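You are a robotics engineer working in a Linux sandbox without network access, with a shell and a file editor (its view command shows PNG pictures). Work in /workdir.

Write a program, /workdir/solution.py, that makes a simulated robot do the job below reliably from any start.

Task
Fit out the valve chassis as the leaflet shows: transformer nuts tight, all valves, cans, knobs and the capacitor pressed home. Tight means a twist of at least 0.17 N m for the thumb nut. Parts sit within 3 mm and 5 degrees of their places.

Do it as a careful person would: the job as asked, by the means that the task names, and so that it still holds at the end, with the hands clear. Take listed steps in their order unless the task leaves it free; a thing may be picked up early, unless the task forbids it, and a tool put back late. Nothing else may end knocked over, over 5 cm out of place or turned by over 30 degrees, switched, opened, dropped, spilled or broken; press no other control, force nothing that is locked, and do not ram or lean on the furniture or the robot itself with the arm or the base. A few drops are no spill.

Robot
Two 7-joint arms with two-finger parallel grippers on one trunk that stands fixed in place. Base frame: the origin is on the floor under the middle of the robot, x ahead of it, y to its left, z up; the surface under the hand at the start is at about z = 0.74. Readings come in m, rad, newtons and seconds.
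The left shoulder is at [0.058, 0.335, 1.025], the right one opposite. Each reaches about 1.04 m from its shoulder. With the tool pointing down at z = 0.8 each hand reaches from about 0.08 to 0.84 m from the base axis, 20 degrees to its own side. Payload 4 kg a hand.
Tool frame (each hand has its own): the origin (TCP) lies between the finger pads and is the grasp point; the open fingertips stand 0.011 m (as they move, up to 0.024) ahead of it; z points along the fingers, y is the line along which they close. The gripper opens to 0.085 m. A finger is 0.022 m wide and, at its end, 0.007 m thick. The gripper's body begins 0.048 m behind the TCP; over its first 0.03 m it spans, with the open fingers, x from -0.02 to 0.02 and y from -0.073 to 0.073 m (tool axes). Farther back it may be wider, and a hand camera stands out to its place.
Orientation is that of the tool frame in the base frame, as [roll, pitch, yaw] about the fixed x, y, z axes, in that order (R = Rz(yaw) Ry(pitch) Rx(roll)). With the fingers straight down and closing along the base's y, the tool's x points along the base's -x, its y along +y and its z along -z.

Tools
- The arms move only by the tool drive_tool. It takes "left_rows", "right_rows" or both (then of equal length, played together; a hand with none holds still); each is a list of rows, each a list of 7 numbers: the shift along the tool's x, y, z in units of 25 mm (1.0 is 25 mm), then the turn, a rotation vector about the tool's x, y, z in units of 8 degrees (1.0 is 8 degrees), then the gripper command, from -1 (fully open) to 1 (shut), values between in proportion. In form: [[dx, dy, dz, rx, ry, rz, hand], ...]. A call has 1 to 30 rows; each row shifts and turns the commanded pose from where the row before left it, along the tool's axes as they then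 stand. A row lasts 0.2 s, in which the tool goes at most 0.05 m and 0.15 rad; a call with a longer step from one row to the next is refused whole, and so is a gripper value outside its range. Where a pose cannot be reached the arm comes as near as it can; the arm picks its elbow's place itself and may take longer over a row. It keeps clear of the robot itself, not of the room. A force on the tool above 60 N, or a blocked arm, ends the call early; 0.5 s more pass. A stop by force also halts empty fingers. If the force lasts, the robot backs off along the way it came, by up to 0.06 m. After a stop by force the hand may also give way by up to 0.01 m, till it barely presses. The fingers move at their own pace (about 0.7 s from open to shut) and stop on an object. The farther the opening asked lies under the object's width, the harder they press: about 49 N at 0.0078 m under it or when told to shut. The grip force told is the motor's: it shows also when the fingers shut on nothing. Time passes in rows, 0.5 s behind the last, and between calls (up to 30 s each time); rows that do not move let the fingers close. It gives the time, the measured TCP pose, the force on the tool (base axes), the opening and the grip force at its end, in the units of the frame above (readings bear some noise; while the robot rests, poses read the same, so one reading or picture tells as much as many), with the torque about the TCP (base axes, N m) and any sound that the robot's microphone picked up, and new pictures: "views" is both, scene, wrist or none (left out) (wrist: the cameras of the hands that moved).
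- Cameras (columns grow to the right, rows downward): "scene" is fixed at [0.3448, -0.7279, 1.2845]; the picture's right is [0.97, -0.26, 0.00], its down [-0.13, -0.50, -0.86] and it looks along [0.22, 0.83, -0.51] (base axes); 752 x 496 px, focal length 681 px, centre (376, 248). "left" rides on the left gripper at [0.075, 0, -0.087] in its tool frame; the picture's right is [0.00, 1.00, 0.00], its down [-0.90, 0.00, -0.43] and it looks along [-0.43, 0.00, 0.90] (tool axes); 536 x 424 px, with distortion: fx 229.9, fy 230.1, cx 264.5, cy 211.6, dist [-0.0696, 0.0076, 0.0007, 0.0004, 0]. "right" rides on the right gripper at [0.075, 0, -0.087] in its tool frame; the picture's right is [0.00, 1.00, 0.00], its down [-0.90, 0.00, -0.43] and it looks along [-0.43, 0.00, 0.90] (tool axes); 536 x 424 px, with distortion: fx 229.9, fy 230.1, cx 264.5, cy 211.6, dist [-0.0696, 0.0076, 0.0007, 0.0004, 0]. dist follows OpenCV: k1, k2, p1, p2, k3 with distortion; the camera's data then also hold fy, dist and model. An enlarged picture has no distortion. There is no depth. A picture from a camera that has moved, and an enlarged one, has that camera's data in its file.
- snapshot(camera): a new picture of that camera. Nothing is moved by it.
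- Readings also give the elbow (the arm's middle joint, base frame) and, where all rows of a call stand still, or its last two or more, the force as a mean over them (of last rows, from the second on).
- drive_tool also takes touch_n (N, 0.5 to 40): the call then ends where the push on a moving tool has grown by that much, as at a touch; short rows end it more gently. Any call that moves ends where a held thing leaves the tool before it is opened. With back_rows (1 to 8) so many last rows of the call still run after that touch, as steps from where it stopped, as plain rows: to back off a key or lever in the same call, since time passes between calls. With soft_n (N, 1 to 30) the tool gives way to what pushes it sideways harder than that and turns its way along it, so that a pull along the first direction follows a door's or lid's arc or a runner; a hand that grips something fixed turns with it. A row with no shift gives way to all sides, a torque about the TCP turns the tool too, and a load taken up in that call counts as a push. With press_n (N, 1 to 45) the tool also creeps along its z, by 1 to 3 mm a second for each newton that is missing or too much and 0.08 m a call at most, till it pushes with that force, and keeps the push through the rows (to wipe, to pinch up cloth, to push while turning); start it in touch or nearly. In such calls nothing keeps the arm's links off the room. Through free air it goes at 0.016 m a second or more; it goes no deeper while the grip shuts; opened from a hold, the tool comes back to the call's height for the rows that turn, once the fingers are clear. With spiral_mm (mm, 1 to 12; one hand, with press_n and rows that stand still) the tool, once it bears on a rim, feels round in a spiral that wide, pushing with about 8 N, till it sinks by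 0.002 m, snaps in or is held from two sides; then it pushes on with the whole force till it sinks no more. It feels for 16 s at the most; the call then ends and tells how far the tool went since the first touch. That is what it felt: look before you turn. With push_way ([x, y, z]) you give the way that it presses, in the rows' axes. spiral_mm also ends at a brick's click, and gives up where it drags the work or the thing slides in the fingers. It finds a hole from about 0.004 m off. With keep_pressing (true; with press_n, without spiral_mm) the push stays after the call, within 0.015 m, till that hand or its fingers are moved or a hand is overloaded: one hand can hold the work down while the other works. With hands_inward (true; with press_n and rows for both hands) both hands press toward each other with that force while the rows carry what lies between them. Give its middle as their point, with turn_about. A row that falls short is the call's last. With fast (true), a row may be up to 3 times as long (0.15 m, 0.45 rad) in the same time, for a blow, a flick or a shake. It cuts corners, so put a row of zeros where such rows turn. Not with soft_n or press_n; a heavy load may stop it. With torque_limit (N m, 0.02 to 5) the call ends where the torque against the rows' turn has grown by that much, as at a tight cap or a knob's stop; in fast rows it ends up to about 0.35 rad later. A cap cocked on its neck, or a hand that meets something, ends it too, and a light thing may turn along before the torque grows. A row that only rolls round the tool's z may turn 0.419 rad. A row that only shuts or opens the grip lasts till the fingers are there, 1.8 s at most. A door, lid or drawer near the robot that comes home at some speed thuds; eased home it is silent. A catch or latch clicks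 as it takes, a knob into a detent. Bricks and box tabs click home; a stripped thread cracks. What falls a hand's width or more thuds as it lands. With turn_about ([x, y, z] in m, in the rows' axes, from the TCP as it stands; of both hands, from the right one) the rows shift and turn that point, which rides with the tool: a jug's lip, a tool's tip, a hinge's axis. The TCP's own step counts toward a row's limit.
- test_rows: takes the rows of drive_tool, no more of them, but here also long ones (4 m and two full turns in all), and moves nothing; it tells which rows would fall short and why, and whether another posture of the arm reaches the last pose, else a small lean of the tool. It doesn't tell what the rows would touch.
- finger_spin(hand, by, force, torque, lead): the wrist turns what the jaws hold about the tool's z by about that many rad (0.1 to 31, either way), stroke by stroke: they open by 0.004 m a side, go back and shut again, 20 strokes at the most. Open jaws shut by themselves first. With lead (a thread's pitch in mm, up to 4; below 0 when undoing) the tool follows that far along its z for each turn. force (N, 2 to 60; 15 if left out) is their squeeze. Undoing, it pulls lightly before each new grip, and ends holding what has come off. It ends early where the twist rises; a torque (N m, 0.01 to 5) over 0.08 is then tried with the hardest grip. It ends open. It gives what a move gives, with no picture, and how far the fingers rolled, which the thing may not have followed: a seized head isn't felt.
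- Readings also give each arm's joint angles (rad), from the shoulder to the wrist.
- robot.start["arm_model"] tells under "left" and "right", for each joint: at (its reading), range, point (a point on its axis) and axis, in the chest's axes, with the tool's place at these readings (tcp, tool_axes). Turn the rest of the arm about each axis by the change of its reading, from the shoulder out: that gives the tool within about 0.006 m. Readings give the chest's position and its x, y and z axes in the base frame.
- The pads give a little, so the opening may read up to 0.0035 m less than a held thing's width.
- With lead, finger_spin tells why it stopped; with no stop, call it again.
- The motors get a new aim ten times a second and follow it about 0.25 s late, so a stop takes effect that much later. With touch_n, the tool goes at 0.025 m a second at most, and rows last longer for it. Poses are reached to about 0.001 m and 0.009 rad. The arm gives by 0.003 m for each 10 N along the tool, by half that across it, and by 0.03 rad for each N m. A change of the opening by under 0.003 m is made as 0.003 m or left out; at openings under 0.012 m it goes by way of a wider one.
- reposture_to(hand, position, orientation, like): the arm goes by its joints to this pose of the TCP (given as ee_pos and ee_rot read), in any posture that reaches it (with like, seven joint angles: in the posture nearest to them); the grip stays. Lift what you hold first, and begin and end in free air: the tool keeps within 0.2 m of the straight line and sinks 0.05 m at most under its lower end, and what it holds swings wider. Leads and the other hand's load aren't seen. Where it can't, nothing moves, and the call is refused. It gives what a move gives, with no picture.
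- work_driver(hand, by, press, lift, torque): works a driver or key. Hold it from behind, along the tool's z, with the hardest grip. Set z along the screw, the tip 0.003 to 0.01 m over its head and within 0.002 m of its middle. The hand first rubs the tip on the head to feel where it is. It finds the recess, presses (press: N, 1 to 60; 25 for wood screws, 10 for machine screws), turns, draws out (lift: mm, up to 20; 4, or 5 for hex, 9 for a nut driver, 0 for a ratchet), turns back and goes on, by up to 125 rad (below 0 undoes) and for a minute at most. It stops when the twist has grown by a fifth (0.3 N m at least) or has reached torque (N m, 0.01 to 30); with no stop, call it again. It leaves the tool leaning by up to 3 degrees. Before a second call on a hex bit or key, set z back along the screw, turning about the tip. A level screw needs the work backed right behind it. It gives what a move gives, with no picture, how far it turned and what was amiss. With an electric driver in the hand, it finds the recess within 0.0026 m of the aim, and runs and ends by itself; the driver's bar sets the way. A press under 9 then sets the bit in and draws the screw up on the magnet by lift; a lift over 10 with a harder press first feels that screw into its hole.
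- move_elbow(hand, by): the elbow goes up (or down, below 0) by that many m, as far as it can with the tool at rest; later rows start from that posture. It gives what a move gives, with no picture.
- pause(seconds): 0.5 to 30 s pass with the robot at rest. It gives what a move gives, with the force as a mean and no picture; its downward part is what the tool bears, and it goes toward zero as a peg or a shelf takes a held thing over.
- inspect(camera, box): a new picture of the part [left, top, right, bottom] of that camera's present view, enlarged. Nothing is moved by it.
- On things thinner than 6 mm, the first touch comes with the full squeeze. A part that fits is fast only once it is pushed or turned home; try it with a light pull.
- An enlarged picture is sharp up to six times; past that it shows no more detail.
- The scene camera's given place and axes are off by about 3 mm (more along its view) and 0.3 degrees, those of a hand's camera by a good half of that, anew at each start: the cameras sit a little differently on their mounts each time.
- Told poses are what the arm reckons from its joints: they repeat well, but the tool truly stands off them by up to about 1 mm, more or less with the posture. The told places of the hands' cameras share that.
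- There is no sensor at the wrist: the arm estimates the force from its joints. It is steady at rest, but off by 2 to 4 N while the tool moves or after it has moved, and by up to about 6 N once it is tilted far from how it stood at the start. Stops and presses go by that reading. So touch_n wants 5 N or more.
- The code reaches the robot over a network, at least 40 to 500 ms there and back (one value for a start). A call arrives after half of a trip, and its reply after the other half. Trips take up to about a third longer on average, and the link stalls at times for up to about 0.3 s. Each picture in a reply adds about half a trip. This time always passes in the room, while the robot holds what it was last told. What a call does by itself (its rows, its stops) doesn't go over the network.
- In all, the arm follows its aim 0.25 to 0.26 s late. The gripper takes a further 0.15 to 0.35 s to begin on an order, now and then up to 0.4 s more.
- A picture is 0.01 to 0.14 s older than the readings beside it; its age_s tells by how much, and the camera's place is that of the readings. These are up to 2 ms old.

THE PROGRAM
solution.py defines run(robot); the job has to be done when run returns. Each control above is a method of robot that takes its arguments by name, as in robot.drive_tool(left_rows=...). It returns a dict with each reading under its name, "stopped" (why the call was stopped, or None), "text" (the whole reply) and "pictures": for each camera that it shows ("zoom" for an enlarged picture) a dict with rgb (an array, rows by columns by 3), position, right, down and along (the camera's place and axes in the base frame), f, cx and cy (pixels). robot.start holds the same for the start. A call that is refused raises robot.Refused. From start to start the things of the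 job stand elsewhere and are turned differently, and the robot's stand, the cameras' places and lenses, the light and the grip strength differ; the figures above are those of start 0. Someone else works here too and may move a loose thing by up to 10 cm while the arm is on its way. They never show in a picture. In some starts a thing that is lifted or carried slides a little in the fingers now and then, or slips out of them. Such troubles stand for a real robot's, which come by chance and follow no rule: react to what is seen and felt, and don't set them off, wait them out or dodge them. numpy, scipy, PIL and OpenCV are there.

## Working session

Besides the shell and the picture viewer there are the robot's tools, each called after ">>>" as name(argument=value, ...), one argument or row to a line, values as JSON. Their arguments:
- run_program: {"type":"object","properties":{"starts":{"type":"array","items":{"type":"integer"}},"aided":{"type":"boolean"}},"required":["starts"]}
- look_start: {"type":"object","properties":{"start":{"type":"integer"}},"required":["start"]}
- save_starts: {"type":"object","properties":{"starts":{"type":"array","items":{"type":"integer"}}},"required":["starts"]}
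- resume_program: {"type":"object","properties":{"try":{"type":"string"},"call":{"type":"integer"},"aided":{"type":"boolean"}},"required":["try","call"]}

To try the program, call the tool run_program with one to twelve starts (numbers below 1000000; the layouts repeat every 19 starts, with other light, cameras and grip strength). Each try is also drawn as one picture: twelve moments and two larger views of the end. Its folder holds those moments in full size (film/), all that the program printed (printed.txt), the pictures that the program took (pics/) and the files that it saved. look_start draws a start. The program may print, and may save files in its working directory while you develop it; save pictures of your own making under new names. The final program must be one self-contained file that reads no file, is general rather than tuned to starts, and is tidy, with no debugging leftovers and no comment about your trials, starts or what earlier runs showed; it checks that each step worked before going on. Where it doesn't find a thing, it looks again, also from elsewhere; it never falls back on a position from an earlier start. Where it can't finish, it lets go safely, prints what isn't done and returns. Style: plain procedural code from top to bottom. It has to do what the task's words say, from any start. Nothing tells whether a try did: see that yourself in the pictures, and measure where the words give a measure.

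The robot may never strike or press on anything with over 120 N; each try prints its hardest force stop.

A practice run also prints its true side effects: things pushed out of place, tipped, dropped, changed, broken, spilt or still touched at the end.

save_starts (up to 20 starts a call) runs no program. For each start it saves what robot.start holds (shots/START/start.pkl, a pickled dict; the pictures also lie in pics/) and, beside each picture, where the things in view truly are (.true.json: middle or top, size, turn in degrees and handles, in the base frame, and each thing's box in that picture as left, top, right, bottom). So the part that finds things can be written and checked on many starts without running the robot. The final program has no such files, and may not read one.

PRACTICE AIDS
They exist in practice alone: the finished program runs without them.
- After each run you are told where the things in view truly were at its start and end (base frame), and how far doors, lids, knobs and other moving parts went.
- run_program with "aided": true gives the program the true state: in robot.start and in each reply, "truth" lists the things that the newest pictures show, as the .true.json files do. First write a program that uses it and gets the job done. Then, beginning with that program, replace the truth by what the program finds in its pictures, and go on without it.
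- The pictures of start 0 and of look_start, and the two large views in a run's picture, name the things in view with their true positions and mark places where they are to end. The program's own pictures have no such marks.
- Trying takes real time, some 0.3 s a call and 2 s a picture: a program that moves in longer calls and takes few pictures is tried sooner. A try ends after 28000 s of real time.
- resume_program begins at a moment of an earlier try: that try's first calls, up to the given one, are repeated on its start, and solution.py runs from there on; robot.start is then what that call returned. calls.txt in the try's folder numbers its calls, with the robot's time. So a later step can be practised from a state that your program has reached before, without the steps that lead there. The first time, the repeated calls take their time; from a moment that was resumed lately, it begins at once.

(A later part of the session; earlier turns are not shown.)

```bash
cd /workdir && cat src/10_head.py src/15_models.py
```

```text
"""Fit out the valve chassis in the leaflet's order."""
from contextlib import suppress
from functools import cache
from itertools import combinations, groupby, islice, product
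from types import SimpleNamespace

import cv2
import numpy as np
from scipy.optimize import least_squares, milp
from scipy.spatial.transform import Rotation

HANDS = ("left", "right")
OTHER = {"left": "right", "right": "left"}
SIDE = {"left": 1.0, "right": -1.0}
UP = np.array([0.0, 0.0, 1.0])
TABLE, FAR_EDGE = 0.74, 0.97
FULL_OPEN = 0.085
MAT = np.array([80.0, 140.0, 118.0])
CAMERA_AT = np.array([0.075, 0.0, -0.087])
CAMERA_AXES = np.array([[0.0, -0.903, -0.43], [1.0, 0.0, 0.0], [0.0, -0.43, 0.903]])
PICTURE_SIZE, FOCAL = np.array([536, 424]), 230
SHOULDER = {hand: np.array([0.058, 0.335 * SIDE[hand], 1.025]) for hand in HANDS}
UPPER_ARM, FOREARM, WRIST_BACK = 0.4208, 0.3143, 0.3095
MAX_STRETCH, LOADED_STRETCH = 0.732, 0.705
USUAL_JOINTS = [0.0, 0.5, 0.0, 1.5, 0.0, 1.2, 0.0]
ARM_STIFFNESS, PRESS_SLANT, GRIP_SHARE = 1500, 0.33, 0.66
DETOUR = 12.0


class Trouble(Exception):
    """A step did not work out as it should."""


# ---------------------------------------------------------------- geometry

def unit(v):
    v = np.asarray(v, float)
    return v / np.linalg.norm(v)


def turn(vector):
    """Rotation matrix of a rotation vector."""
    x, y, z = vector
    angle = np.sqrt(x * x + y * y + z * z)
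    if angle < 1e-12:
        return np.eye(3)
    k = np.array([[0, -z, y], [z, 0, -x], [-y, x, 0]]) / angle
    return np.eye(3) + np.sin(angle) * k + (1 - np.cos(angle)) * k @ k


def turn_vector(matrix):
    return Rotation.from_matrix(matrix).as_rotvec()


def yawed(angle):
    return turn([0.0, 0.0, angle])


def heading(angle):
    return np.array([np.cos(angle), np.sin(angle), 0.0])


def swing(a, b):
    """Rotation vector of the shortest turn from direction a to direction b."""
    axis = np.cross(a, b)
    size = np.linalg.norm(axis)
    return axis * (np.arctan2(size, a @ b) / size) if size > 1e-9 else np.zeros(3)


def tool_axes(camera_side, pointing):
    """Tool orientation with the fingers along `pointing` and the camera toward `camera_side`."""
    z = unit(pointing)
    x = unit(camera_side - z * (camera_side @ z))
    return np.column_stack([x, np.cross(z, x), z])


def tip_ahead(opening):
    """How far the fingertips stand ahead of the TCP at this opening."""
    return np.sqrt(0.0575 ** 2 - (opening / 2 - 0.0057) ** 2) - 0.033


def lowest_tip(axes):
    """The point, in the tool frame, with which the shut fingers first touch a level surface."""
    return np.array([-0.011 * np.clip(axes[2, 0] / 0.1, -1, 1), 0, tip_ahead(0.0)])


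# ---------------------------------------------------------------- what the things look like (mm, RGB)

def features(rgb):
    """Colours as two hue values and a brightness, all zero on the bench mat."""
    def raw(colour):
        red, green, blue = np.moveaxis(np.asarray(colour, np.float32), -1, 0)
        total = red + green + blue + 30
        return np.stack([10 * (red - green) / total, 10 * (blue - green) / total, np.log(total)], -1)
    return raw(rgb) - raw(MAT)


def band(low, high, radius, colour, at=(0, 0), taper=1.0, glass=0.0):
    """A round piece of a shape, from `low` to `high` along the shape's axis.

    With `glass` it takes on the hue of what lies under it, and that share of its brightness."""
    angles = np.arange(12) * np.pi / 6
    return prism(low, high, 1.02 * radius * np.column_stack([np.cos(angles), np.sin(angles)]), colour, at, taper, glass)


def block(low, high, size, colour, at=(0, 0)):
    corners = np.tile([[1, 1], [-1, 1], [-1, -1], [1, -1]], (3, 1))
    return prism(low, high, corners * size / 2, colour, at, 1.0, 0.0)


def prism(low, high, outline, colour, at, taper, glass):
    points = np.column_stack([np.vstack([outline, outline * taper]) + at, np.repeat([low, high], 12)])
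    return points, [*features(colour).tolist(), 1.0], glass


def shape(pieces, length, radius=0.0, count=0, pins=0.0, dome=0.0):
    """A kind of thing. Its frame lies at the middle of its length, with z from its base to its top."""
    points = (np.array([piece[0] for piece in pieces]) - [0, 0, length / 2]) / 1000
    return SimpleNamespace(points=points, colours=np.array([piece[1] for piece in pieces]),
                           glass=np.array([piece[2] for piece in pieces]),
                           length=length / 1000, radius=radius / 1000, count=count, pins=pins / 1000, dome=dome / 1000)


def valve(length, radius, count, pins, base, base_colour):
    tint, dome = (31, 59, 47), length - 0.6 * radius
    return shape([band(base, dome, radius, tint, glass=1.8),
                  band(dome, length, 0.9 * radius, tint, taper=0.5, glass=1.0),
                  band(0, 6.5, pins, (95, 115, 105)),
                  band(6.5, base, radius, base_colour),
                  band(base, dome, 0.7 * radius, (62, 68, 62)),
                  band(dome, length - 1.5, 0.75 * radius, (62, 73, 66), taper=0.5)],
                 length, radius, count, pins, dome=radius)


def standing_valve(length, radius, base):
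    equator = length - radius
    return shape([band(6.5, base, radius, (12, 26, 20), glass=0.5),
                  band(base, equator, radius, (52, 96, 79), glass=0.5),
                  band(base, equator, 0.62 * radius, (24, 48, 39), glass=0.5),
                  band(equator - 0.25 * radius, equator + 0.25 * radius, 0.97 * radius, (42, 62, 57)),
                  band(equator + 0.25 * radius, equator + 0.35 * radius, 0.75 * radius, (100, 100, 103)),
                  band(equator + 0.4 * radius, equator + 0.5 * radius, 0.27 * radius, (195, 195, 200))], length)


def transformer(side, face):
    size = SIZES["transformer"]
    return shape([block(0.2, 35, size, side), block(0.1, 0.2, size, face), block(35, 35.1, size, face),
                  block(35.1, 37, (44, 24), YELLOW),
                  *[band(low, low + 0.1, 3.8, BLACK, (0, y)) for low in (0, 35.1) for y in (-26, 26)]], 37, 26, 1)


def nut(collar, side, face):
    return shape([band(0, 0.1, 4, BORE), band(0.1, 0.2, 7, face), band(0.2, 5, 7, collar), band(5, 5.1, 12.4, face),
                  band(5.1, 15.8, 12.4, side), band(15.8, 15.9, 12.4, face), band(15.9, 16, 3, BORE)], 16, 12.6, 2)


def knob(side, face, inlay):
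    return shape([band(0, 0.1, 3.3, BORE), band(0.1, 0.2, 12.8, face), band(0.2, 16, 12.8, side),
                  band(16, 17.9, 12.8, face, taper=0.86), band(17.9, 18, 8, inlay)], 18, 12.8, 2)


def rack(size, holes):
    return shape([block(0, 15, size, RACK_SIDE), block(15, 15.1, size, WOOD),
                  *[band(15.1, 15.2, radius, (85, 65, 45), (x, y)) for x, y, radius in holes]], 15)


BLACK, YELLOW, CREAM, STEEL = (12, 15, 12), (210, 175, 50), (225, 220, 187), (115, 119, 115)
BRASS, WOOD, ALUMINIUM, BLUE = (180, 148, 36), (225, 190, 120), (196, 198, 194), (29, 63, 130)
RACK_SIDE, CHASSIS_SIDE, BORE = (66, 57, 26), (43, 68, 56), (40, 35, 15)
BACKDROPS = np.column_stack([features([MAT, WOOD, ALUMINIUM]), np.zeros(3)])
PLATE, RING_TOP, PLATE_SIZE = 45, 54, (298, 158)
STUDS, SHAFTS, LABELS = ((-108, 0), (-108, 52)), ((20, -57), (100, -57)), ((-14, -60), (66.5, -60))
SOCKETS = {"capacitor": (16.4, 10.6, (58, 85, 165), [(-108, -54)]),
           "large valve": (16.9, 11.2, (55, 55, 53), [(-38, 52)]),
           "tall valve": (11.9, 7.8, (95, 67, 55), [(20, 52), (70, 52), (120, 52)]),
           "small valve": (10.2, 5.3, (200, 198, 186), [(-40, -2), (40, -2), (120, -2)]),
           "coil can": (13.4, 9.2, (195, 115, 50), [(0, -2), (80, -2)])}
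RINGS = [(at, outer, inner, colour) for outer, inner, colour, places in SOCKETS.values() for at in places]
RACK_HOLES = {"small rack": [(-65, 0, 8), (-5, 0, 8), (60, 0, 9.5)],
              "large rack": [(-55, 30, 5.5), (0, 30, 5.5), (55, 30, 5.5),
                             (-85, -30, 10), (-25, -30, 6.8), (30, -30, 6.8), (85, -30, 6.8)]}
LANDMARKS = ([(*at, RING_TOP) for at, *_ in RINGS] + [(*at, PLATE) for at in SHAFTS + LABELS]
             + [(x * PLATE_SIZE[0] / 2, y * PLATE_SIZE[1] / 2, PLATE) for x in (-1, 1) for y in (-1, 1)])
LEAFLET_WIDTH, LEAFLET_SLANT, LEAFLET_LEAN = 0.411, 0.3, np.radians(30)
FLAT_PARTS = ("transformer", "nut", "knob")
USUAL_FIT = {"small valve": 0.72, "tall valve": 0.74, "large valve": 0.73, "screening can": 0.76}
SIZES = {"chassis": (300, 160), "small rack": (190, 60), "large rack": (230, 120), "transformer": (52, 72)}
EASEL = np.array([[x, y, z] for x, z in [(0, 0), (150, 260), (200, 0)] * 4 for y in (-205, 205)])
SHAPES = {
    "chassis": shape([block(0, PLATE, SIZES["chassis"], CHASSIS_SIDE), block(PLATE, PLATE + 0.1, PLATE_SIZE, ALUMINIUM),
                      *[block(PLATE + 0.1, PLATE + 0.2, (34, 8), (110, 110, 108), at) for at in LABELS],
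                      *[band(PLATE, RING_TOP, outer, colour, at) for at, outer, inner, colour in RINGS],
                      *[band(RING_TOP, RING_TOP + 0.1, inner, (42, 36, 32), at) for at, outer, inner, colour in RINGS],
                      *[band(PLATE, 91, 2.5, STEEL, at) for at in STUDS],
                      *[band(PLATE, 48, 6.5, YELLOW, at) for at in SHAFTS],
                      *[band(48, 60.5, 3, STEEL, at) for at in SHAFTS]], 0),
    "leaflet": shape([(EASEL, [*features((175, 172, 165)).tolist(), 1.0], 0.0)], 0),
    "small rack": rack(SIZES["small rack"], RACK_HOLES["small rack"]),
    "large rack": rack(SIZES["large rack"], RACK_HOLES["large rack"]),
    "transformer": transformer((35, 52, 40), (12, 27, 18)),
    "nut": nut((150, 120, 30), (150, 128, 35), (60, 75, 20)),
    "capacitor": shape([band(0, 6.5, 7, (65, 105, 90)), band(6.5, 64.5, 15.5, BLUE), band(64.5, 65, 13, (35, 65, 56))],
                       65, 15.5, 1, 8),
    "large valve": valve(89, 15.5, 1, 9, 26, (60, 44, 37)),
    "tall valve": valve(73, 11, 3, 6, 10, (130, 152, 140)),
    "small valve": valve(51, 9.5, 3, 5, 10, (130, 152, 140)),
    "screening can": shape([band(0, 0.1, 11, BLACK), band(0.1, 58, 13, (31, 37, 35)),
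                            band(58, 58.9, 7, (130, 140, 132)), band(58.9, 59, 4, BLACK)], 59, 13, 3),
    "coil can": shape([band(0, 6.5, 6, (65, 105, 85)), band(6.5, 54.5, 13, (105, 66, 23)), band(54.5, 56, 3, BLACK)],
                      56, 13, 2, 7),
    "knob": knob((195, 200, 160), (190, 185, 145), (45, 58, 18)),
}
# Seen from above, a standing part's side is dim or mirrors what it stands on, and its top mirrors the lamps.
STANDING = {
    "transformer": transformer((12, 27, 18), (52, 72, 55)),
    "nut": nut((150, 105, 20), (50, 62, 22), BRASS),
    "capacitor": shape([band(6.4, 6.5, 13, BLACK), band(6.5, 64.5, 16, BLUE), band(64.5, 65, 13, (175, 175, 180))], 65),
    "large valve": standing_valve(89, 15.5, 26),
    "tall valve": standing_valve(73, 11, 10),
    "small valve": standing_valve(51, 9.5, 10),
    "screening can": shape([band(0, 58, 13, (16, 38, 30), glass=1.0), band(-0.1, 0, 11, BLACK),
                            band(58, 58.1, 13, (50, 52, 50)), band(58.1, 58.9, 6.7, (215, 215, 215)),
                            band(58.9, 59, 4.2, (55, 55, 55))], 59),
    "knob": knob((107, 115, 86), CREAM, YELLOW),
}
PARTS = [kind for kind, model in SHAPES.items() if model.count]

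# The leaflet's steps: each kind with its places on the chassis and the height of its base there.
LEAFLET = [("transformer", [(-108, 26)], PLATE),
           ("nut", STUDS, 80),
           *[(kind, SOCKETS[kind][3], 47.5) for kind in ("capacitor", "large valve", "tall valve", "small valve")],
           ("screening can", SOCKETS["small valve"][3], 46.5),
           ("coil can", SOCKETS["coil can"][3], 47.5),
           ("knob", SHAFTS, 50)]
STEPS = [(kind, (*at, base + 500 * SHAPES[kind].length)) for kind, places, base in LEAFLET for at in places]


def thing(kind, centre, axes):
    return SimpleNamespace(kind=kind, centre=np.array(centre, float), axes=axes, fit=-1.0)


def spot_on(item, x, y, z):
    """A point given in mm in a thing's frame."""
    return item.centre + np.array([x, y, z]).T @ item.axes.T / 1000


def half_height(kind, axes):
    """How far a part that is turned like this reaches up and down from its middle."""
    model = SHAPES[kind]
    if kind in SIZES:
        return np.abs(axes[2]) @ [*SIZES[kind], 1000 * model.length] / 2000
    return model.radius * np.hypot(*axes[:2, 2]) + model.length / 2 * abs(axes[2, 2])


def solids_of(item):
    """A thing as boxes (three half sizes) and cylinders (radius and half length), each with its centre and axes."""
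    model = SHAPES[item.kind]
    if item.kind == "chassis":
        posts = [(at, outer, RING_TOP) for at, outer, *_ in RINGS]
        posts += [(at, 2.5, 91) for at in STUDS] + [(at, 3, 60.5) for at in SHAFTS]
        box = spot_on(item, 0, 0, PLATE / 2), item.axes, np.array([*SIZES["chassis"], PLATE]) / 2000
        return [box] + [(spot_on(item, *at, top / 2), item.axes, np.array([radius, top / 2]) / 1000)
                        for at, radius, top in posts]
    if item.kind == "leaflet":
        axes, half = item.axes @ turn([0, LEAFLET_LEAN, 0]), np.array([0.3, LEAFLET_WIDTH + 0.01, LEAFLET_SLANT]) / 2
        return [(item.centre + axes @ (half * [1, 0, 1]), axes, half)]
    if item.kind in SIZES:
        return [(item.centre, item.axes, np.array([*SIZES[item.kind], 1000 * model.length]) / 2000)]
    return [(item.centre, item.axes, np.array([model.radius, model.length / 2]))]


def clearance(points, solids):
    """The least distance of these points from the solids; below 0 inside one."""
    least = 1.0
    for centre, axes, half in solids:
        local = np.abs((points - centre) @ axes)
        if len(half) == 2:
            local = np.column_stack([np.hypot(local[:, 0], local[:, 1]), local[:, 2]])
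        beyond = local - half
        least = min(least, (np.linalg.norm(np.maximum(beyond, 0), axis=1) + np.minimum(beyond.max(1), 0)).min())
    return least
```

```bash
cd /workdir && cat src/20_arm.py src/30_camera.py
```

```text
# ---------------------------------------------------------------- arms

def pose_of(job, hand):
    return np.array(job.now[hand + "_ee_pos"]), Rotation.from_euler("xyz", job.now[hand + "_ee_rot"]).as_matrix()


def apart(a, b):
    """The distance and the angle between two poses."""
    return np.linalg.norm(a[0] - b[0]), np.arccos(np.clip((np.trace(a[1].T @ b[1]) - 1) / 2, -1, 1))


def alike(a, b, distance, angle):
    """Whether two poses lie within this distance and angle of each other."""
    return np.less(apart(a, b), (distance, angle)).all()


def shifted(pose, by):
    return pose[0] + by, pose[1]


def backed_off(pose, distance):
    return shifted(pose, -distance * pose[1][:, 2])


def posture(hand, pose):
    """Stretch, wrist bend, wrist roll and forward tilt of the upper arm at a pose, with the elbow uppermost."""
    reach = pose[0] - WRIST_BACK * pose[1][:, 2] - SHOULDER[hand]
    stretch = np.linalg.norm(reach)
    line, span = reach / stretch, min(max(stretch, 0.12), UPPER_ARM + FOREARM - 1e-4)
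    along = (UPPER_ARM ** 2 - FOREARM ** 2 + span ** 2) / (2 * span)
    elbow = along * line + np.sqrt(UPPER_ARM ** 2 - along ** 2) * unit(UP - line * line[2])
    x, y, z = unit(reach - elbow) @ pose[1]
    return stretch, np.arctan2(np.hypot(x, y), z), np.arctan2(-y, x), np.arccos(line[2]) - np.arccos(along / UPPER_ARM)


def strain(hand, *poses):
    """0 for easy poses, growing toward the arm's limits; above 1 they are not to be used."""
    return max(max(0.0, (stretch - 0.68) / (MAX_STRETCH - 0.68), (0.34 - stretch) / 0.06, (bend - 1.7) / 0.25,
                   (0.7 - bend) / 0.35, (abs(roll) - 2.4) / 0.45, (0.38 - tilt) / 0.2)
               for stretch, bend, roll, tilt in (posture(hand, pose) for pose in poses))


def within_reach(hand, pose, kind=None):
    """The pose, drawn in toward the shoulder if the arm, holding a part of this kind, would be overstretched."""
    reach = pose[0] - WRIST_BACK * pose[1][:, 2] - SHOULDER[hand]
    most = LOADED_STRETCH if kind == "transformer" else MAX_STRETCH
    share = min(1.0, np.sqrt(most ** 2 - reach[2] ** 2) / np.linalg.norm(reach[:2]))
    return shifted(pose, (share - 1) * reach * [1, 1, 0])


@cache
def gripper_points(opening):
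    """Points all over the hand at this opening, in the tool frame: one half as boxes with a spacing, then mirrored."""
    gap, tip = 500 * opening, 1000 * tip_ahead(opening)
    boxes = [(-11, 11, gap, gap + 7, tip - 4, tip, 6),
             *[(-11, 11, gap, gap + 10.4 + 0.4 * back, tip - back, tip - back, 7) for back in (7, 13, 20, 27, 34)],
             (-15, 15, gap + 7, gap + 28, tip - 46, tip - 39, 10), (-18, 18, gap + 10, 0.7 * gap + 40, -37, -37, 12),
             (-20, 20, 0, 0.4 * gap + 53, -52, -52, 14), (-20, 20, 0, 73, -75, -75, 14),
             (-55, 100, 0, 18, -83, -83, 18), (-55, 100, 0, 38, -120, -100, 26),
             (-45, 80, 0, 48, -170, -140, 32), (-45, 45, 0, 45, -330, -220, 55)]
    points = []
    for *bounds, spacing in boxes:
        points += product(*[np.linspace(low, high, int(np.ceil((high - low) / spacing)) + 1)
                            for low, high in np.reshape(bounds, (3, 2))])
    return np.vstack([points, np.multiply(points, [1, -1, 1])]) / 1000


def hand_points(pose, opening, hold=None):
    """Points all over the hand, and over what it holds, in the base frame."""
    points = gripper_points(round(opening, 3))
    if hold:
        points = np.vstack([points, hold.centre + SHAPES[hold.kind].points.reshape(-1, 3)[::3] @ hold.axes.T])
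    return pose[0] + points @ pose[1].T


def hand_solids(job, hand, pose):
    """A hand at a pose, with what it holds, as solids."""
    boxes = [((0, 0, -5), (15, 500 * job.now[hand + "_width"] + 28, 29)), ((0, 0, -55), (20, 73, 25)),
             ((22, 0, -125), (78, 48, 45)), ((0, 0, -250), (45, 80))]
    solids = [(pose[0] + pose[1] @ centre / 1000, pose[1], np.array(half) / 1000) for centre, half in boxes]
    return solids + (solids_of(carried(job.hold[hand], pose)) if job.hold[hand] else [])


def obstacles(job, without=None):
    """The solids of all that is known to stand on or round the bench."""
    wall = np.array([0.6, job.wall + 0.5, 1.0]), np.eye(3), np.array([1.0, 0.5, 1.0])
    clutter = np.array([FAR_EDGE + 0.5, 0.0, TABLE]), np.eye(3), np.array([0.5, 1.0, 0.08])
    items = [item for item in fixtures(job) + job.loose if item is not without]
    return [wall, clutter] + [solid for item in items for solid in solids_of(item)]


def room_at(solids, poses, opening, hold=None):
    """The least gap between a hand at these poses and the solids or the bench."""
    points = np.vstack([hand_points(pose, opening, hold) for pose in poses])
    return min(clearance(points, solids), points[:, 2].min() - TABLE)


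def line_to(start, goal, step=0.045):
    """Poses, a row apart, along a straight line."""
    distance, angle = apart(start, goal)
    spin = turn_vector(goal[1] @ start[1].T)
    count = int(np.ceil(max(distance / step, angle / 0.13, 1)))
    return [(start[0] + (goal[0] - start[0]) * share, turn(spin * share) @ start[1])
            for share in np.arange(1, count + 1) / count]


def arc_to(hand, start, goal, roll):
    """Poses, a row apart, with the wrist going straight and rolling, from `roll` on, the way round that it can."""
    lean = swing(start[1][:, 2], goal[1][:, 2])
    twist = turn_vector((turn(lean) @ start[1]).T @ goal[1])[2]
    wrist, last_wrist = backed_off(start, WRIST_BACK)[0], backed_off(goal, WRIST_BACK)[0]

    def at(share):
        axes = turn(lean * share) @ start[1] @ yawed(twist * share)
        return wrist + (last_wrist - wrist) * share + WRIST_BACK * axes[:, 2], axes

    rolls = np.unwrap([roll] + [posture(hand, at(share))[2] for share in np.linspace(0, 1, 9)])
    twist -= 2 * np.pi * np.round(rolls[-1] / (2 * np.pi))
    fine = [at(share) for share in np.linspace(0, 1, 21)]
    count = int(np.ceil(max(1, *(20 * max(np.divide(apart(a, b), (0.047, 0.14))) for a, b in zip(fine, fine[1:])))))
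    return [at(share) for share in np.arange(1, count + 1) / count]


def route(job, hand, goal, other_pose):
    """The lowest way to a pose that keeps the hand and its load clear of everything, the other hand included."""
    start, hold = job.aim[hand], job.hold[hand]
    solids = obstacles(job) + hand_solids(job, OTHER[hand], other_pose)
    opening = max(job.now[hand + "_width"], job.opening[hand])
    roll = SIDE[hand] * job.now[hand + "_joint angles"][6]
    lowest, highest = sorted((start[0][2], goal[0][2]))
    ways = []
    for back, aside in ((0, 0), (0.08, 0), (0, 0.06), (0.16, 0), (0.08, 0.12)):
        for height in (lowest, *(highest + np.array([0, 0.025, 0.05, 0.08, 0.12]))):
            lifts = [np.array([-back * (pose[0][0] > 0.6), aside * SIDE[hand], max(height - pose[0][2], 0)])
                     for pose in (start, goal)]
            first, last = (within_reach(hand, shifted(pose, lift), hold and hold.kind) if lift.any() else pose
                           for pose, lift in zip((start, goal), lifts))
            across = arc_to(hand, first, last, roll)
            path = line_to(start, first) * (first is not start) + across + line_to(last, goal) * (last is not goal)
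            checked = [pose for a, b in zip([start] + path, path) for pose in line_to(a, b, 0.024)
                       if min(np.linalg.norm((pose[0] - end[0])[:2]) for end in (start, goal)) > 0.003]
            ways.append((room_at(solids, [first, last] + checked, opening, hold), path))
            if ways[-1][0] > 0.013:
                return path
    return max(ways, key=lambda way: way[0])[1]


def rows_along(start, poses, opening):
    """Poses as the rows of drive_tool."""
    grip = float(np.clip(1 - 2 * opening / FULL_OPEN, -1, 1))
    rows = []
    for (position, axes), (next_position, next_axes) in zip([start] + poses, poses):
        shift, spin = (next_position - position) @ axes / 0.025, turn_vector(axes.T @ next_axes) / np.radians(8)
        rows.append([*shift.tolist(), *spin.tolist(), grip])
    return rows


def padded(paths):
    count = max(len(poses) for poses in paths.values())
    return {hand: poses + poses[-1:] * (count - len(poses)) for hand, poses in paths.items()}


def drive(job, paths, **options):
    """Run one hand, or both together, through lists of poses. Tells why they stopped early, if they did."""
    paths = padded(paths)
    rows = {hand + "_rows": rows_along(job.aim[hand], poses, job.opening[hand]) for hand, poses in paths.items()}
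    for first in range(0, max(map(len, rows.values())), 30):
        batch = {name: each[first:first + 30] for name, each in rows.items()}
        job.now = job.robot.drive_tool(**batch, views="none", **options)
        if job.now["stopped"]:
            break
    for hand, poses in paths.items():
        measured = pose_of(job, hand)
        distance, angle = apart(poses[-1], measured)
        trust = 1.0 if job.now["stopped"] or "press_n" in options or distance > 0.0025 or angle > 0.02 else 0.3
        job.aim[hand] = (poses[-1][0] + trust * (measured[0] - poses[-1][0]),
                         turn(trust * turn_vector(measured[1] @ poses[-1][1].T)) @ poses[-1][1])
    for hand, hold in job.hold.items():
        if hold and (job.now[hand + "_width"] < 0.008 or "left the tool" in (job.now["stopped"] or "")):
            job.hold[hand] = None
            raise Trouble(f"the {hold.kind} slipped out of the fingers")
    return job.now["stopped"]


def glide(job, hand, goal, **options):
    """A short straight move; in small steps where it is to end at a touch."""
    return drive(job, {hand: line_to(job.aim[hand], goal, 0.005 if "touch_n" in options else 0.045)}, **options)


def would_meet(job, paths):
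    """Whether the two hands would come close to each other if they went their ways together."""
    left, right = padded(paths).values()
    first, second = paths
    return any(clearance(hand_points(a, FULL_OPEN, job.hold[first]), hand_solids(job, second, b)) < 0.03
               for a, b in zip(left[2:-1], right[2:-1]))


def parked(hand):
    return np.array([0.44, 0.46 * SIDE[hand], 0.98]), tool_axes(heading(0), -UP)


def tangled(job, hand):
    swivel, tilt, twist = job.now[hand + "_joint angles"][:3]
    return tilt < 0 or max(abs(swivel), abs(twist)) > 1.7


def untangle(job, hand):
    """Bring an arm whose shoulder has swung over back to its usual posture, with the elbow up."""
    if tangled(job, hand):
        drive(job, {hand: route(job, hand, shifted(parked(hand), 0.02 * UP), job.aim[OTHER[hand]])})
    if tangled(job, hand):
        with suppress(job.robot.Refused):
            job.now = job.robot.reposture_to(hand=hand, position=job.now[hand + "_ee_pos"],
                                             orientation=job.now[hand + "_ee_rot"], like=USUAL_JOINTS)
            job.aim[hand] = pose_of(job, hand)


def travel(job, goals):
    """Bring hands to their poses through free air: together, or in the order given where they would meet."""
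    for _ in range(3):
        due = [hand for hand, goal in goals.items() if not alike(job.aim[hand], goal, 0.004, 0.03)]
        if not due:
            return
        for hand in due:
            untangle(job, hand)
        others = [job.aim[OTHER[due[0]]], goals[due[0]]]
        paths = {hand: route(job, hand, goals[hand], other) for hand, other in zip(due, others)}
        for group in [{hand: paths[hand]} for hand in due] if len(due) == 2 and would_meet(job, paths) else [paths]:
            if drive(job, group):
                raise Trouble("an arm was stopped on its way")
    if any(apart(job.aim[hand], goal)[0] > 0.01 for hand, goal in goals.items()):
        raise Trouble("an arm did not get where it should")


def send(job, hand, goal):
    """One hand goes to a pose while the other gets out of its way."""
    travel(job, {OTHER[hand]: parked(OTHER[hand]), hand: goal})


def set_grip(job, hand, opening):
    job.opening[hand] = opening
    drive(job, {hand: [job.aim[hand]]})
    return job.now[hand + "_width"]


def let_go(job, hand, slack):
    job.hold[hand] = None
    set_grip(job, hand, min(job.now[hand + "_width"] + slack, FULL_OPEN))


# ---------------------------------------------------------------- pictures

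def project(view, points):
    local = (np.asarray(points) - view.position) @ view.axes
    return local[..., :2] / np.maximum(local[..., 2:], 0.01) * view.focal + view.centre


def back_project(view, pixels, height):
    """Where the rays through these pixels meet a level plane."""
    pixels = np.asarray(pixels, float)
    rays = np.concatenate([(pixels - view.centre) / view.focal, np.ones(pixels.shape[:-1] + (1,))], -1) @ view.axes.T
    return view.position + rays * ((height - view.position[2]) / rays[..., 2:])


def remount(view, mount):
    """Set a view's camera by the measured error of its mount."""
    view.position = view.told_position + view.told_axes @ mount[:3]
    view.axes = view.told_axes @ turn(mount[3:])
    return view


def make_view(picture, hand, mount):
    """A picture with its camera, its light evened out so that the bench mat has a standard green all over."""
    rgb = cv2.GaussianBlur(picture["rgb"].astype(np.float32), (0, 0), 0.7)
    sample = cv2.resize(rgb, None, fx=0.25, fy=0.25, interpolation=cv2.INTER_AREA)
    red, green, blue = np.moveaxis(sample, -1, 0)
    mat = (green > 1.35 * red) & (green > blue) & (blue > red) & (green > 35)
    light = np.tile(MAT.astype(np.float32), sample.shape[:2] + (1,))
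    if mat.mean() > 0.04:
        blur = 0.25 * picture["f"] * 0.035 / (picture["position"][2] - TABLE)
        weight = (cv2.erode(mat.astype(np.float32), np.ones((3, 3))) * (green / 140) ** 2)[..., None]
        usual = np.percentile(sample[mat], 70, axis=0)
        total = cv2.GaussianBlur(weight, (0, 0), blur)[..., None] + 0.02
        light = (cv2.GaussianBlur(sample * weight, (0, 0), blur) + 0.02 * usual) / total
    told = Rotation.from_matrix(np.column_stack([picture["right"], picture["down"], picture["along"]])).as_matrix()
    view = SimpleNamespace(hand=hand, image=features(rgb * cv2.resize(MAT / light, rgb.shape[1::-1])),
                           focal=picture["f"], centre=np.array([picture["cx"], picture["cy"]]) - 0.5,
                           told_position=np.array(picture["position"]), told_axes=told)
    return remount(view, mount)


def margin_in(view, points):
    """How many pixels inside the picture these points lie."""
    pixels = project(view, points)
    return np.minimum(pixels, np.array(view.image.shape[1::-1]) - 1 - pixels).min(-1)


def top_view(view, spot, half, scale):
    """The picture as if its camera looked straight down: at the height of `spot` it is a map of `scale` px/m."""
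    def lens(camera):
        return np.array([[camera.focal, 0, camera.centre[0]], [0, camera.focal, camera.centre[1]], [0, 0, 1]])

    size = 2 * np.round(np.broadcast_to(half, 2) * scale).astype(int) + 1
    top = SimpleNamespace(position=view.position, axes=np.diag([1.0, -1.0, -1.0]),
                          focal=scale * (view.position[2] - spot[2]),
                          centre=size // 2 - (spot - view.position)[:2] * [scale, -scale])
    warp = lens(view) @ view.axes.T @ top.axes @ np.linalg.inv(lens(top))
    shrink = view.focal / top.focal
    source = cv2.GaussianBlur(view.image, (0, 0), 0.4 * shrink) if shrink > 1.5 else view.image
    flags = cv2.INTER_LINEAR | cv2.WARP_INVERSE_MAP
    top.image = cv2.warpPerspective(source, warp, size.tolist(), flags=flags)
    top.seen = cv2.warpPerspective(np.ones(source.shape[:2], np.float32), warp, size.tolist(), flags=flags) > 0.99
    return top


def draw(view, canvas, item):
    """Paint a thing as the camera would see it; the fourth channel marks its outline."""
    model = STANDING[item.kind] if item.kind in STANDING and not is_lying(item) else SHAPES[item.kind]
    pixels = np.round(8 * project(view, item.centre + model.points @ item.axes.T)).astype(np.int32)
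    eye = (view.position - item.centre) @ item.axes[:, 2]
    distance = np.maximum(model.points[:, 0, 2] - eye, eye - model.points[:, -1, 2])
    foot = item.centre[2] - half_height(item.kind, item.axes)
    seen_through = BACKDROPS[np.searchsorted([0.005, 0.03], foot - TABLE)]
    for i in np.argsort(-distance - (model.glass > 0), kind="stable"):
        colour = model.colours[i] + seen_through * [1, 1, model.glass[i], 0] * (model.glass[i] > 0)
        cv2.fillConvexPoly(canvas, cv2.convexHull(pixels[i]), colour.tolist(), shift=3)


def render(view, items):
    """What a top view would show of these things on the bare mat."""
    rows, columns = view.image.shape[:2]
    fine = SimpleNamespace(position=view.position, axes=view.axes, focal=2 * view.focal, centre=2 * view.centre + 0.5)
    canvas = np.zeros((2 * rows, 2 * columns, 4), np.float32)
    for item in sorted(items, key=lambda item: (item.kind in PARTS, -np.linalg.norm(item.centre - view.position))):
        draw(fine, canvas, item)
    return cv2.resize(canvas, (columns, rows), interpolation=cv2.INTER_AREA)


def template(top, item, border):
    """A thing alone as a top view would show it, and the pixel of that small picture's corner."""
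    pixels = project(top, item.centre + SHAPES[item.kind].points.reshape(-1, 3) @ item.axes.T)
    corner = np.floor(pixels.min(0)).astype(int) - border
    columns, rows = np.ceil(pixels.max(0)).astype(int) - corner + 1 + border
    window = SimpleNamespace(position=top.position, axes=top.axes, focal=top.focal, centre=top.centre - corner,
                             image=np.empty((rows, columns)))
    return render(window, [item]), corner


def set_background(top, items):
    """Prepare a top view for matching, given the things known to be there, whose shades and edges may be a bit off."""
    known = render(top, items)[..., :3].copy()
    surfaces = features([MAT, WOOD, ALUMINIUM, RACK_SIDE, CHASSIS_SIDE])
    mat, wood, *others = [np.abs(known - colour).sum(-1) < 0.01 for colour in surfaces]
    for plain in [top.seen & each for each in (wood, *others)]:
        if plain.sum() > 200:
            known[plain] += np.clip(np.median(top.image[plain] - known[plain], axis=0), -0.8, 0.8)
    image = np.where(top.seen[..., None], top.image, known)
    top.known, top.rest = known.copy(), ((image - known) ** 2).sum(-1)
    slack = int(np.ceil(0.001 * top.focal / (top.position[2] - TABLE)))
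    for shift, axis in product((-slack, slack), (0, 1)) if items else ():
        beside = np.roll(known, shift, axis)
        rest = ((image - beside) ** 2).sum(-1)
        better = rest < top.rest
        top.known[better], top.rest[better] = beside[better], rest[better]
    top.stack = np.dstack([2 * (image - top.known), (top.known ** 2 - image ** 2).sum(-1)])
    top.litter = np.where(mat | wood, top.rest, np.minimum(top.rest, 1.0))
    return top


def peak(scores):
    """Column and row of the best score, and the fraction of a pixel by which the true peak lies off them."""
    y, x = np.add(np.unravel_index(scores[1:-1, 1:-1].argmax(), np.subtract(scores.shape, 2)), 1)
    lines = scores[y, x - 1:x + 2], scores[y - 1:y + 2, x]
    return x, y, np.array([np.clip((a - c) / min(2 * (a - 2 * b + c), -1e-6), -0.5, 0.5) for a, b, c in lines])


def match(top, item, reach):
    """Slide a thing by up to `reach` to where it and a clean margin round it explain a top view best.

    Its fit is 1 at best, and 0 where it explains nothing."""
    scale = top.focal / (top.position[2] - item.centre[2])
    border, span = int(round(0.004 * scale)), int(np.ceil(reach * scale))
    picture, corner = template(top, item, border)
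    rows, columns = picture.shape[:2]
    low = np.maximum(corner - span, 0)
    window = np.s_[low[1]:max(corner[1] + rows + span, 0), low[0]:max(corner[0] + columns + span, 0)]
    found = thing(item.kind, item.centre, item.axes)
    if min(np.subtract(top.rest[window].shape, (rows, columns))) < 2:
        return found
    body = picture[..., 3]
    margin = cv2.dilate(body, cv2.getStructuringElement(cv2.MORPH_ELLIPSE, (2 * border + 1,) * 2)) - body
    scores = cv2.matchTemplate(top.stack[window], picture, cv2.TM_CCORR)
    scores -= cv2.matchTemplate(top.litter[window], margin, cv2.TM_CCORR)
    x, y, fraction = peak(scores)
    under = np.s_[low[1] + y:low[1] + y + rows, low[0] + x:low[0] + x + columns]
    contrast = picture[..., :3] - top.known[under] * picture[..., 3:]
    found.centre = back_project(top, project(top, item.centre) + low + (x, y) + fraction - corner, item.centre[2])
    found.fit = float(scores[y, x] / ((contrast ** 2).sum() + 1e-6))
    return found
```

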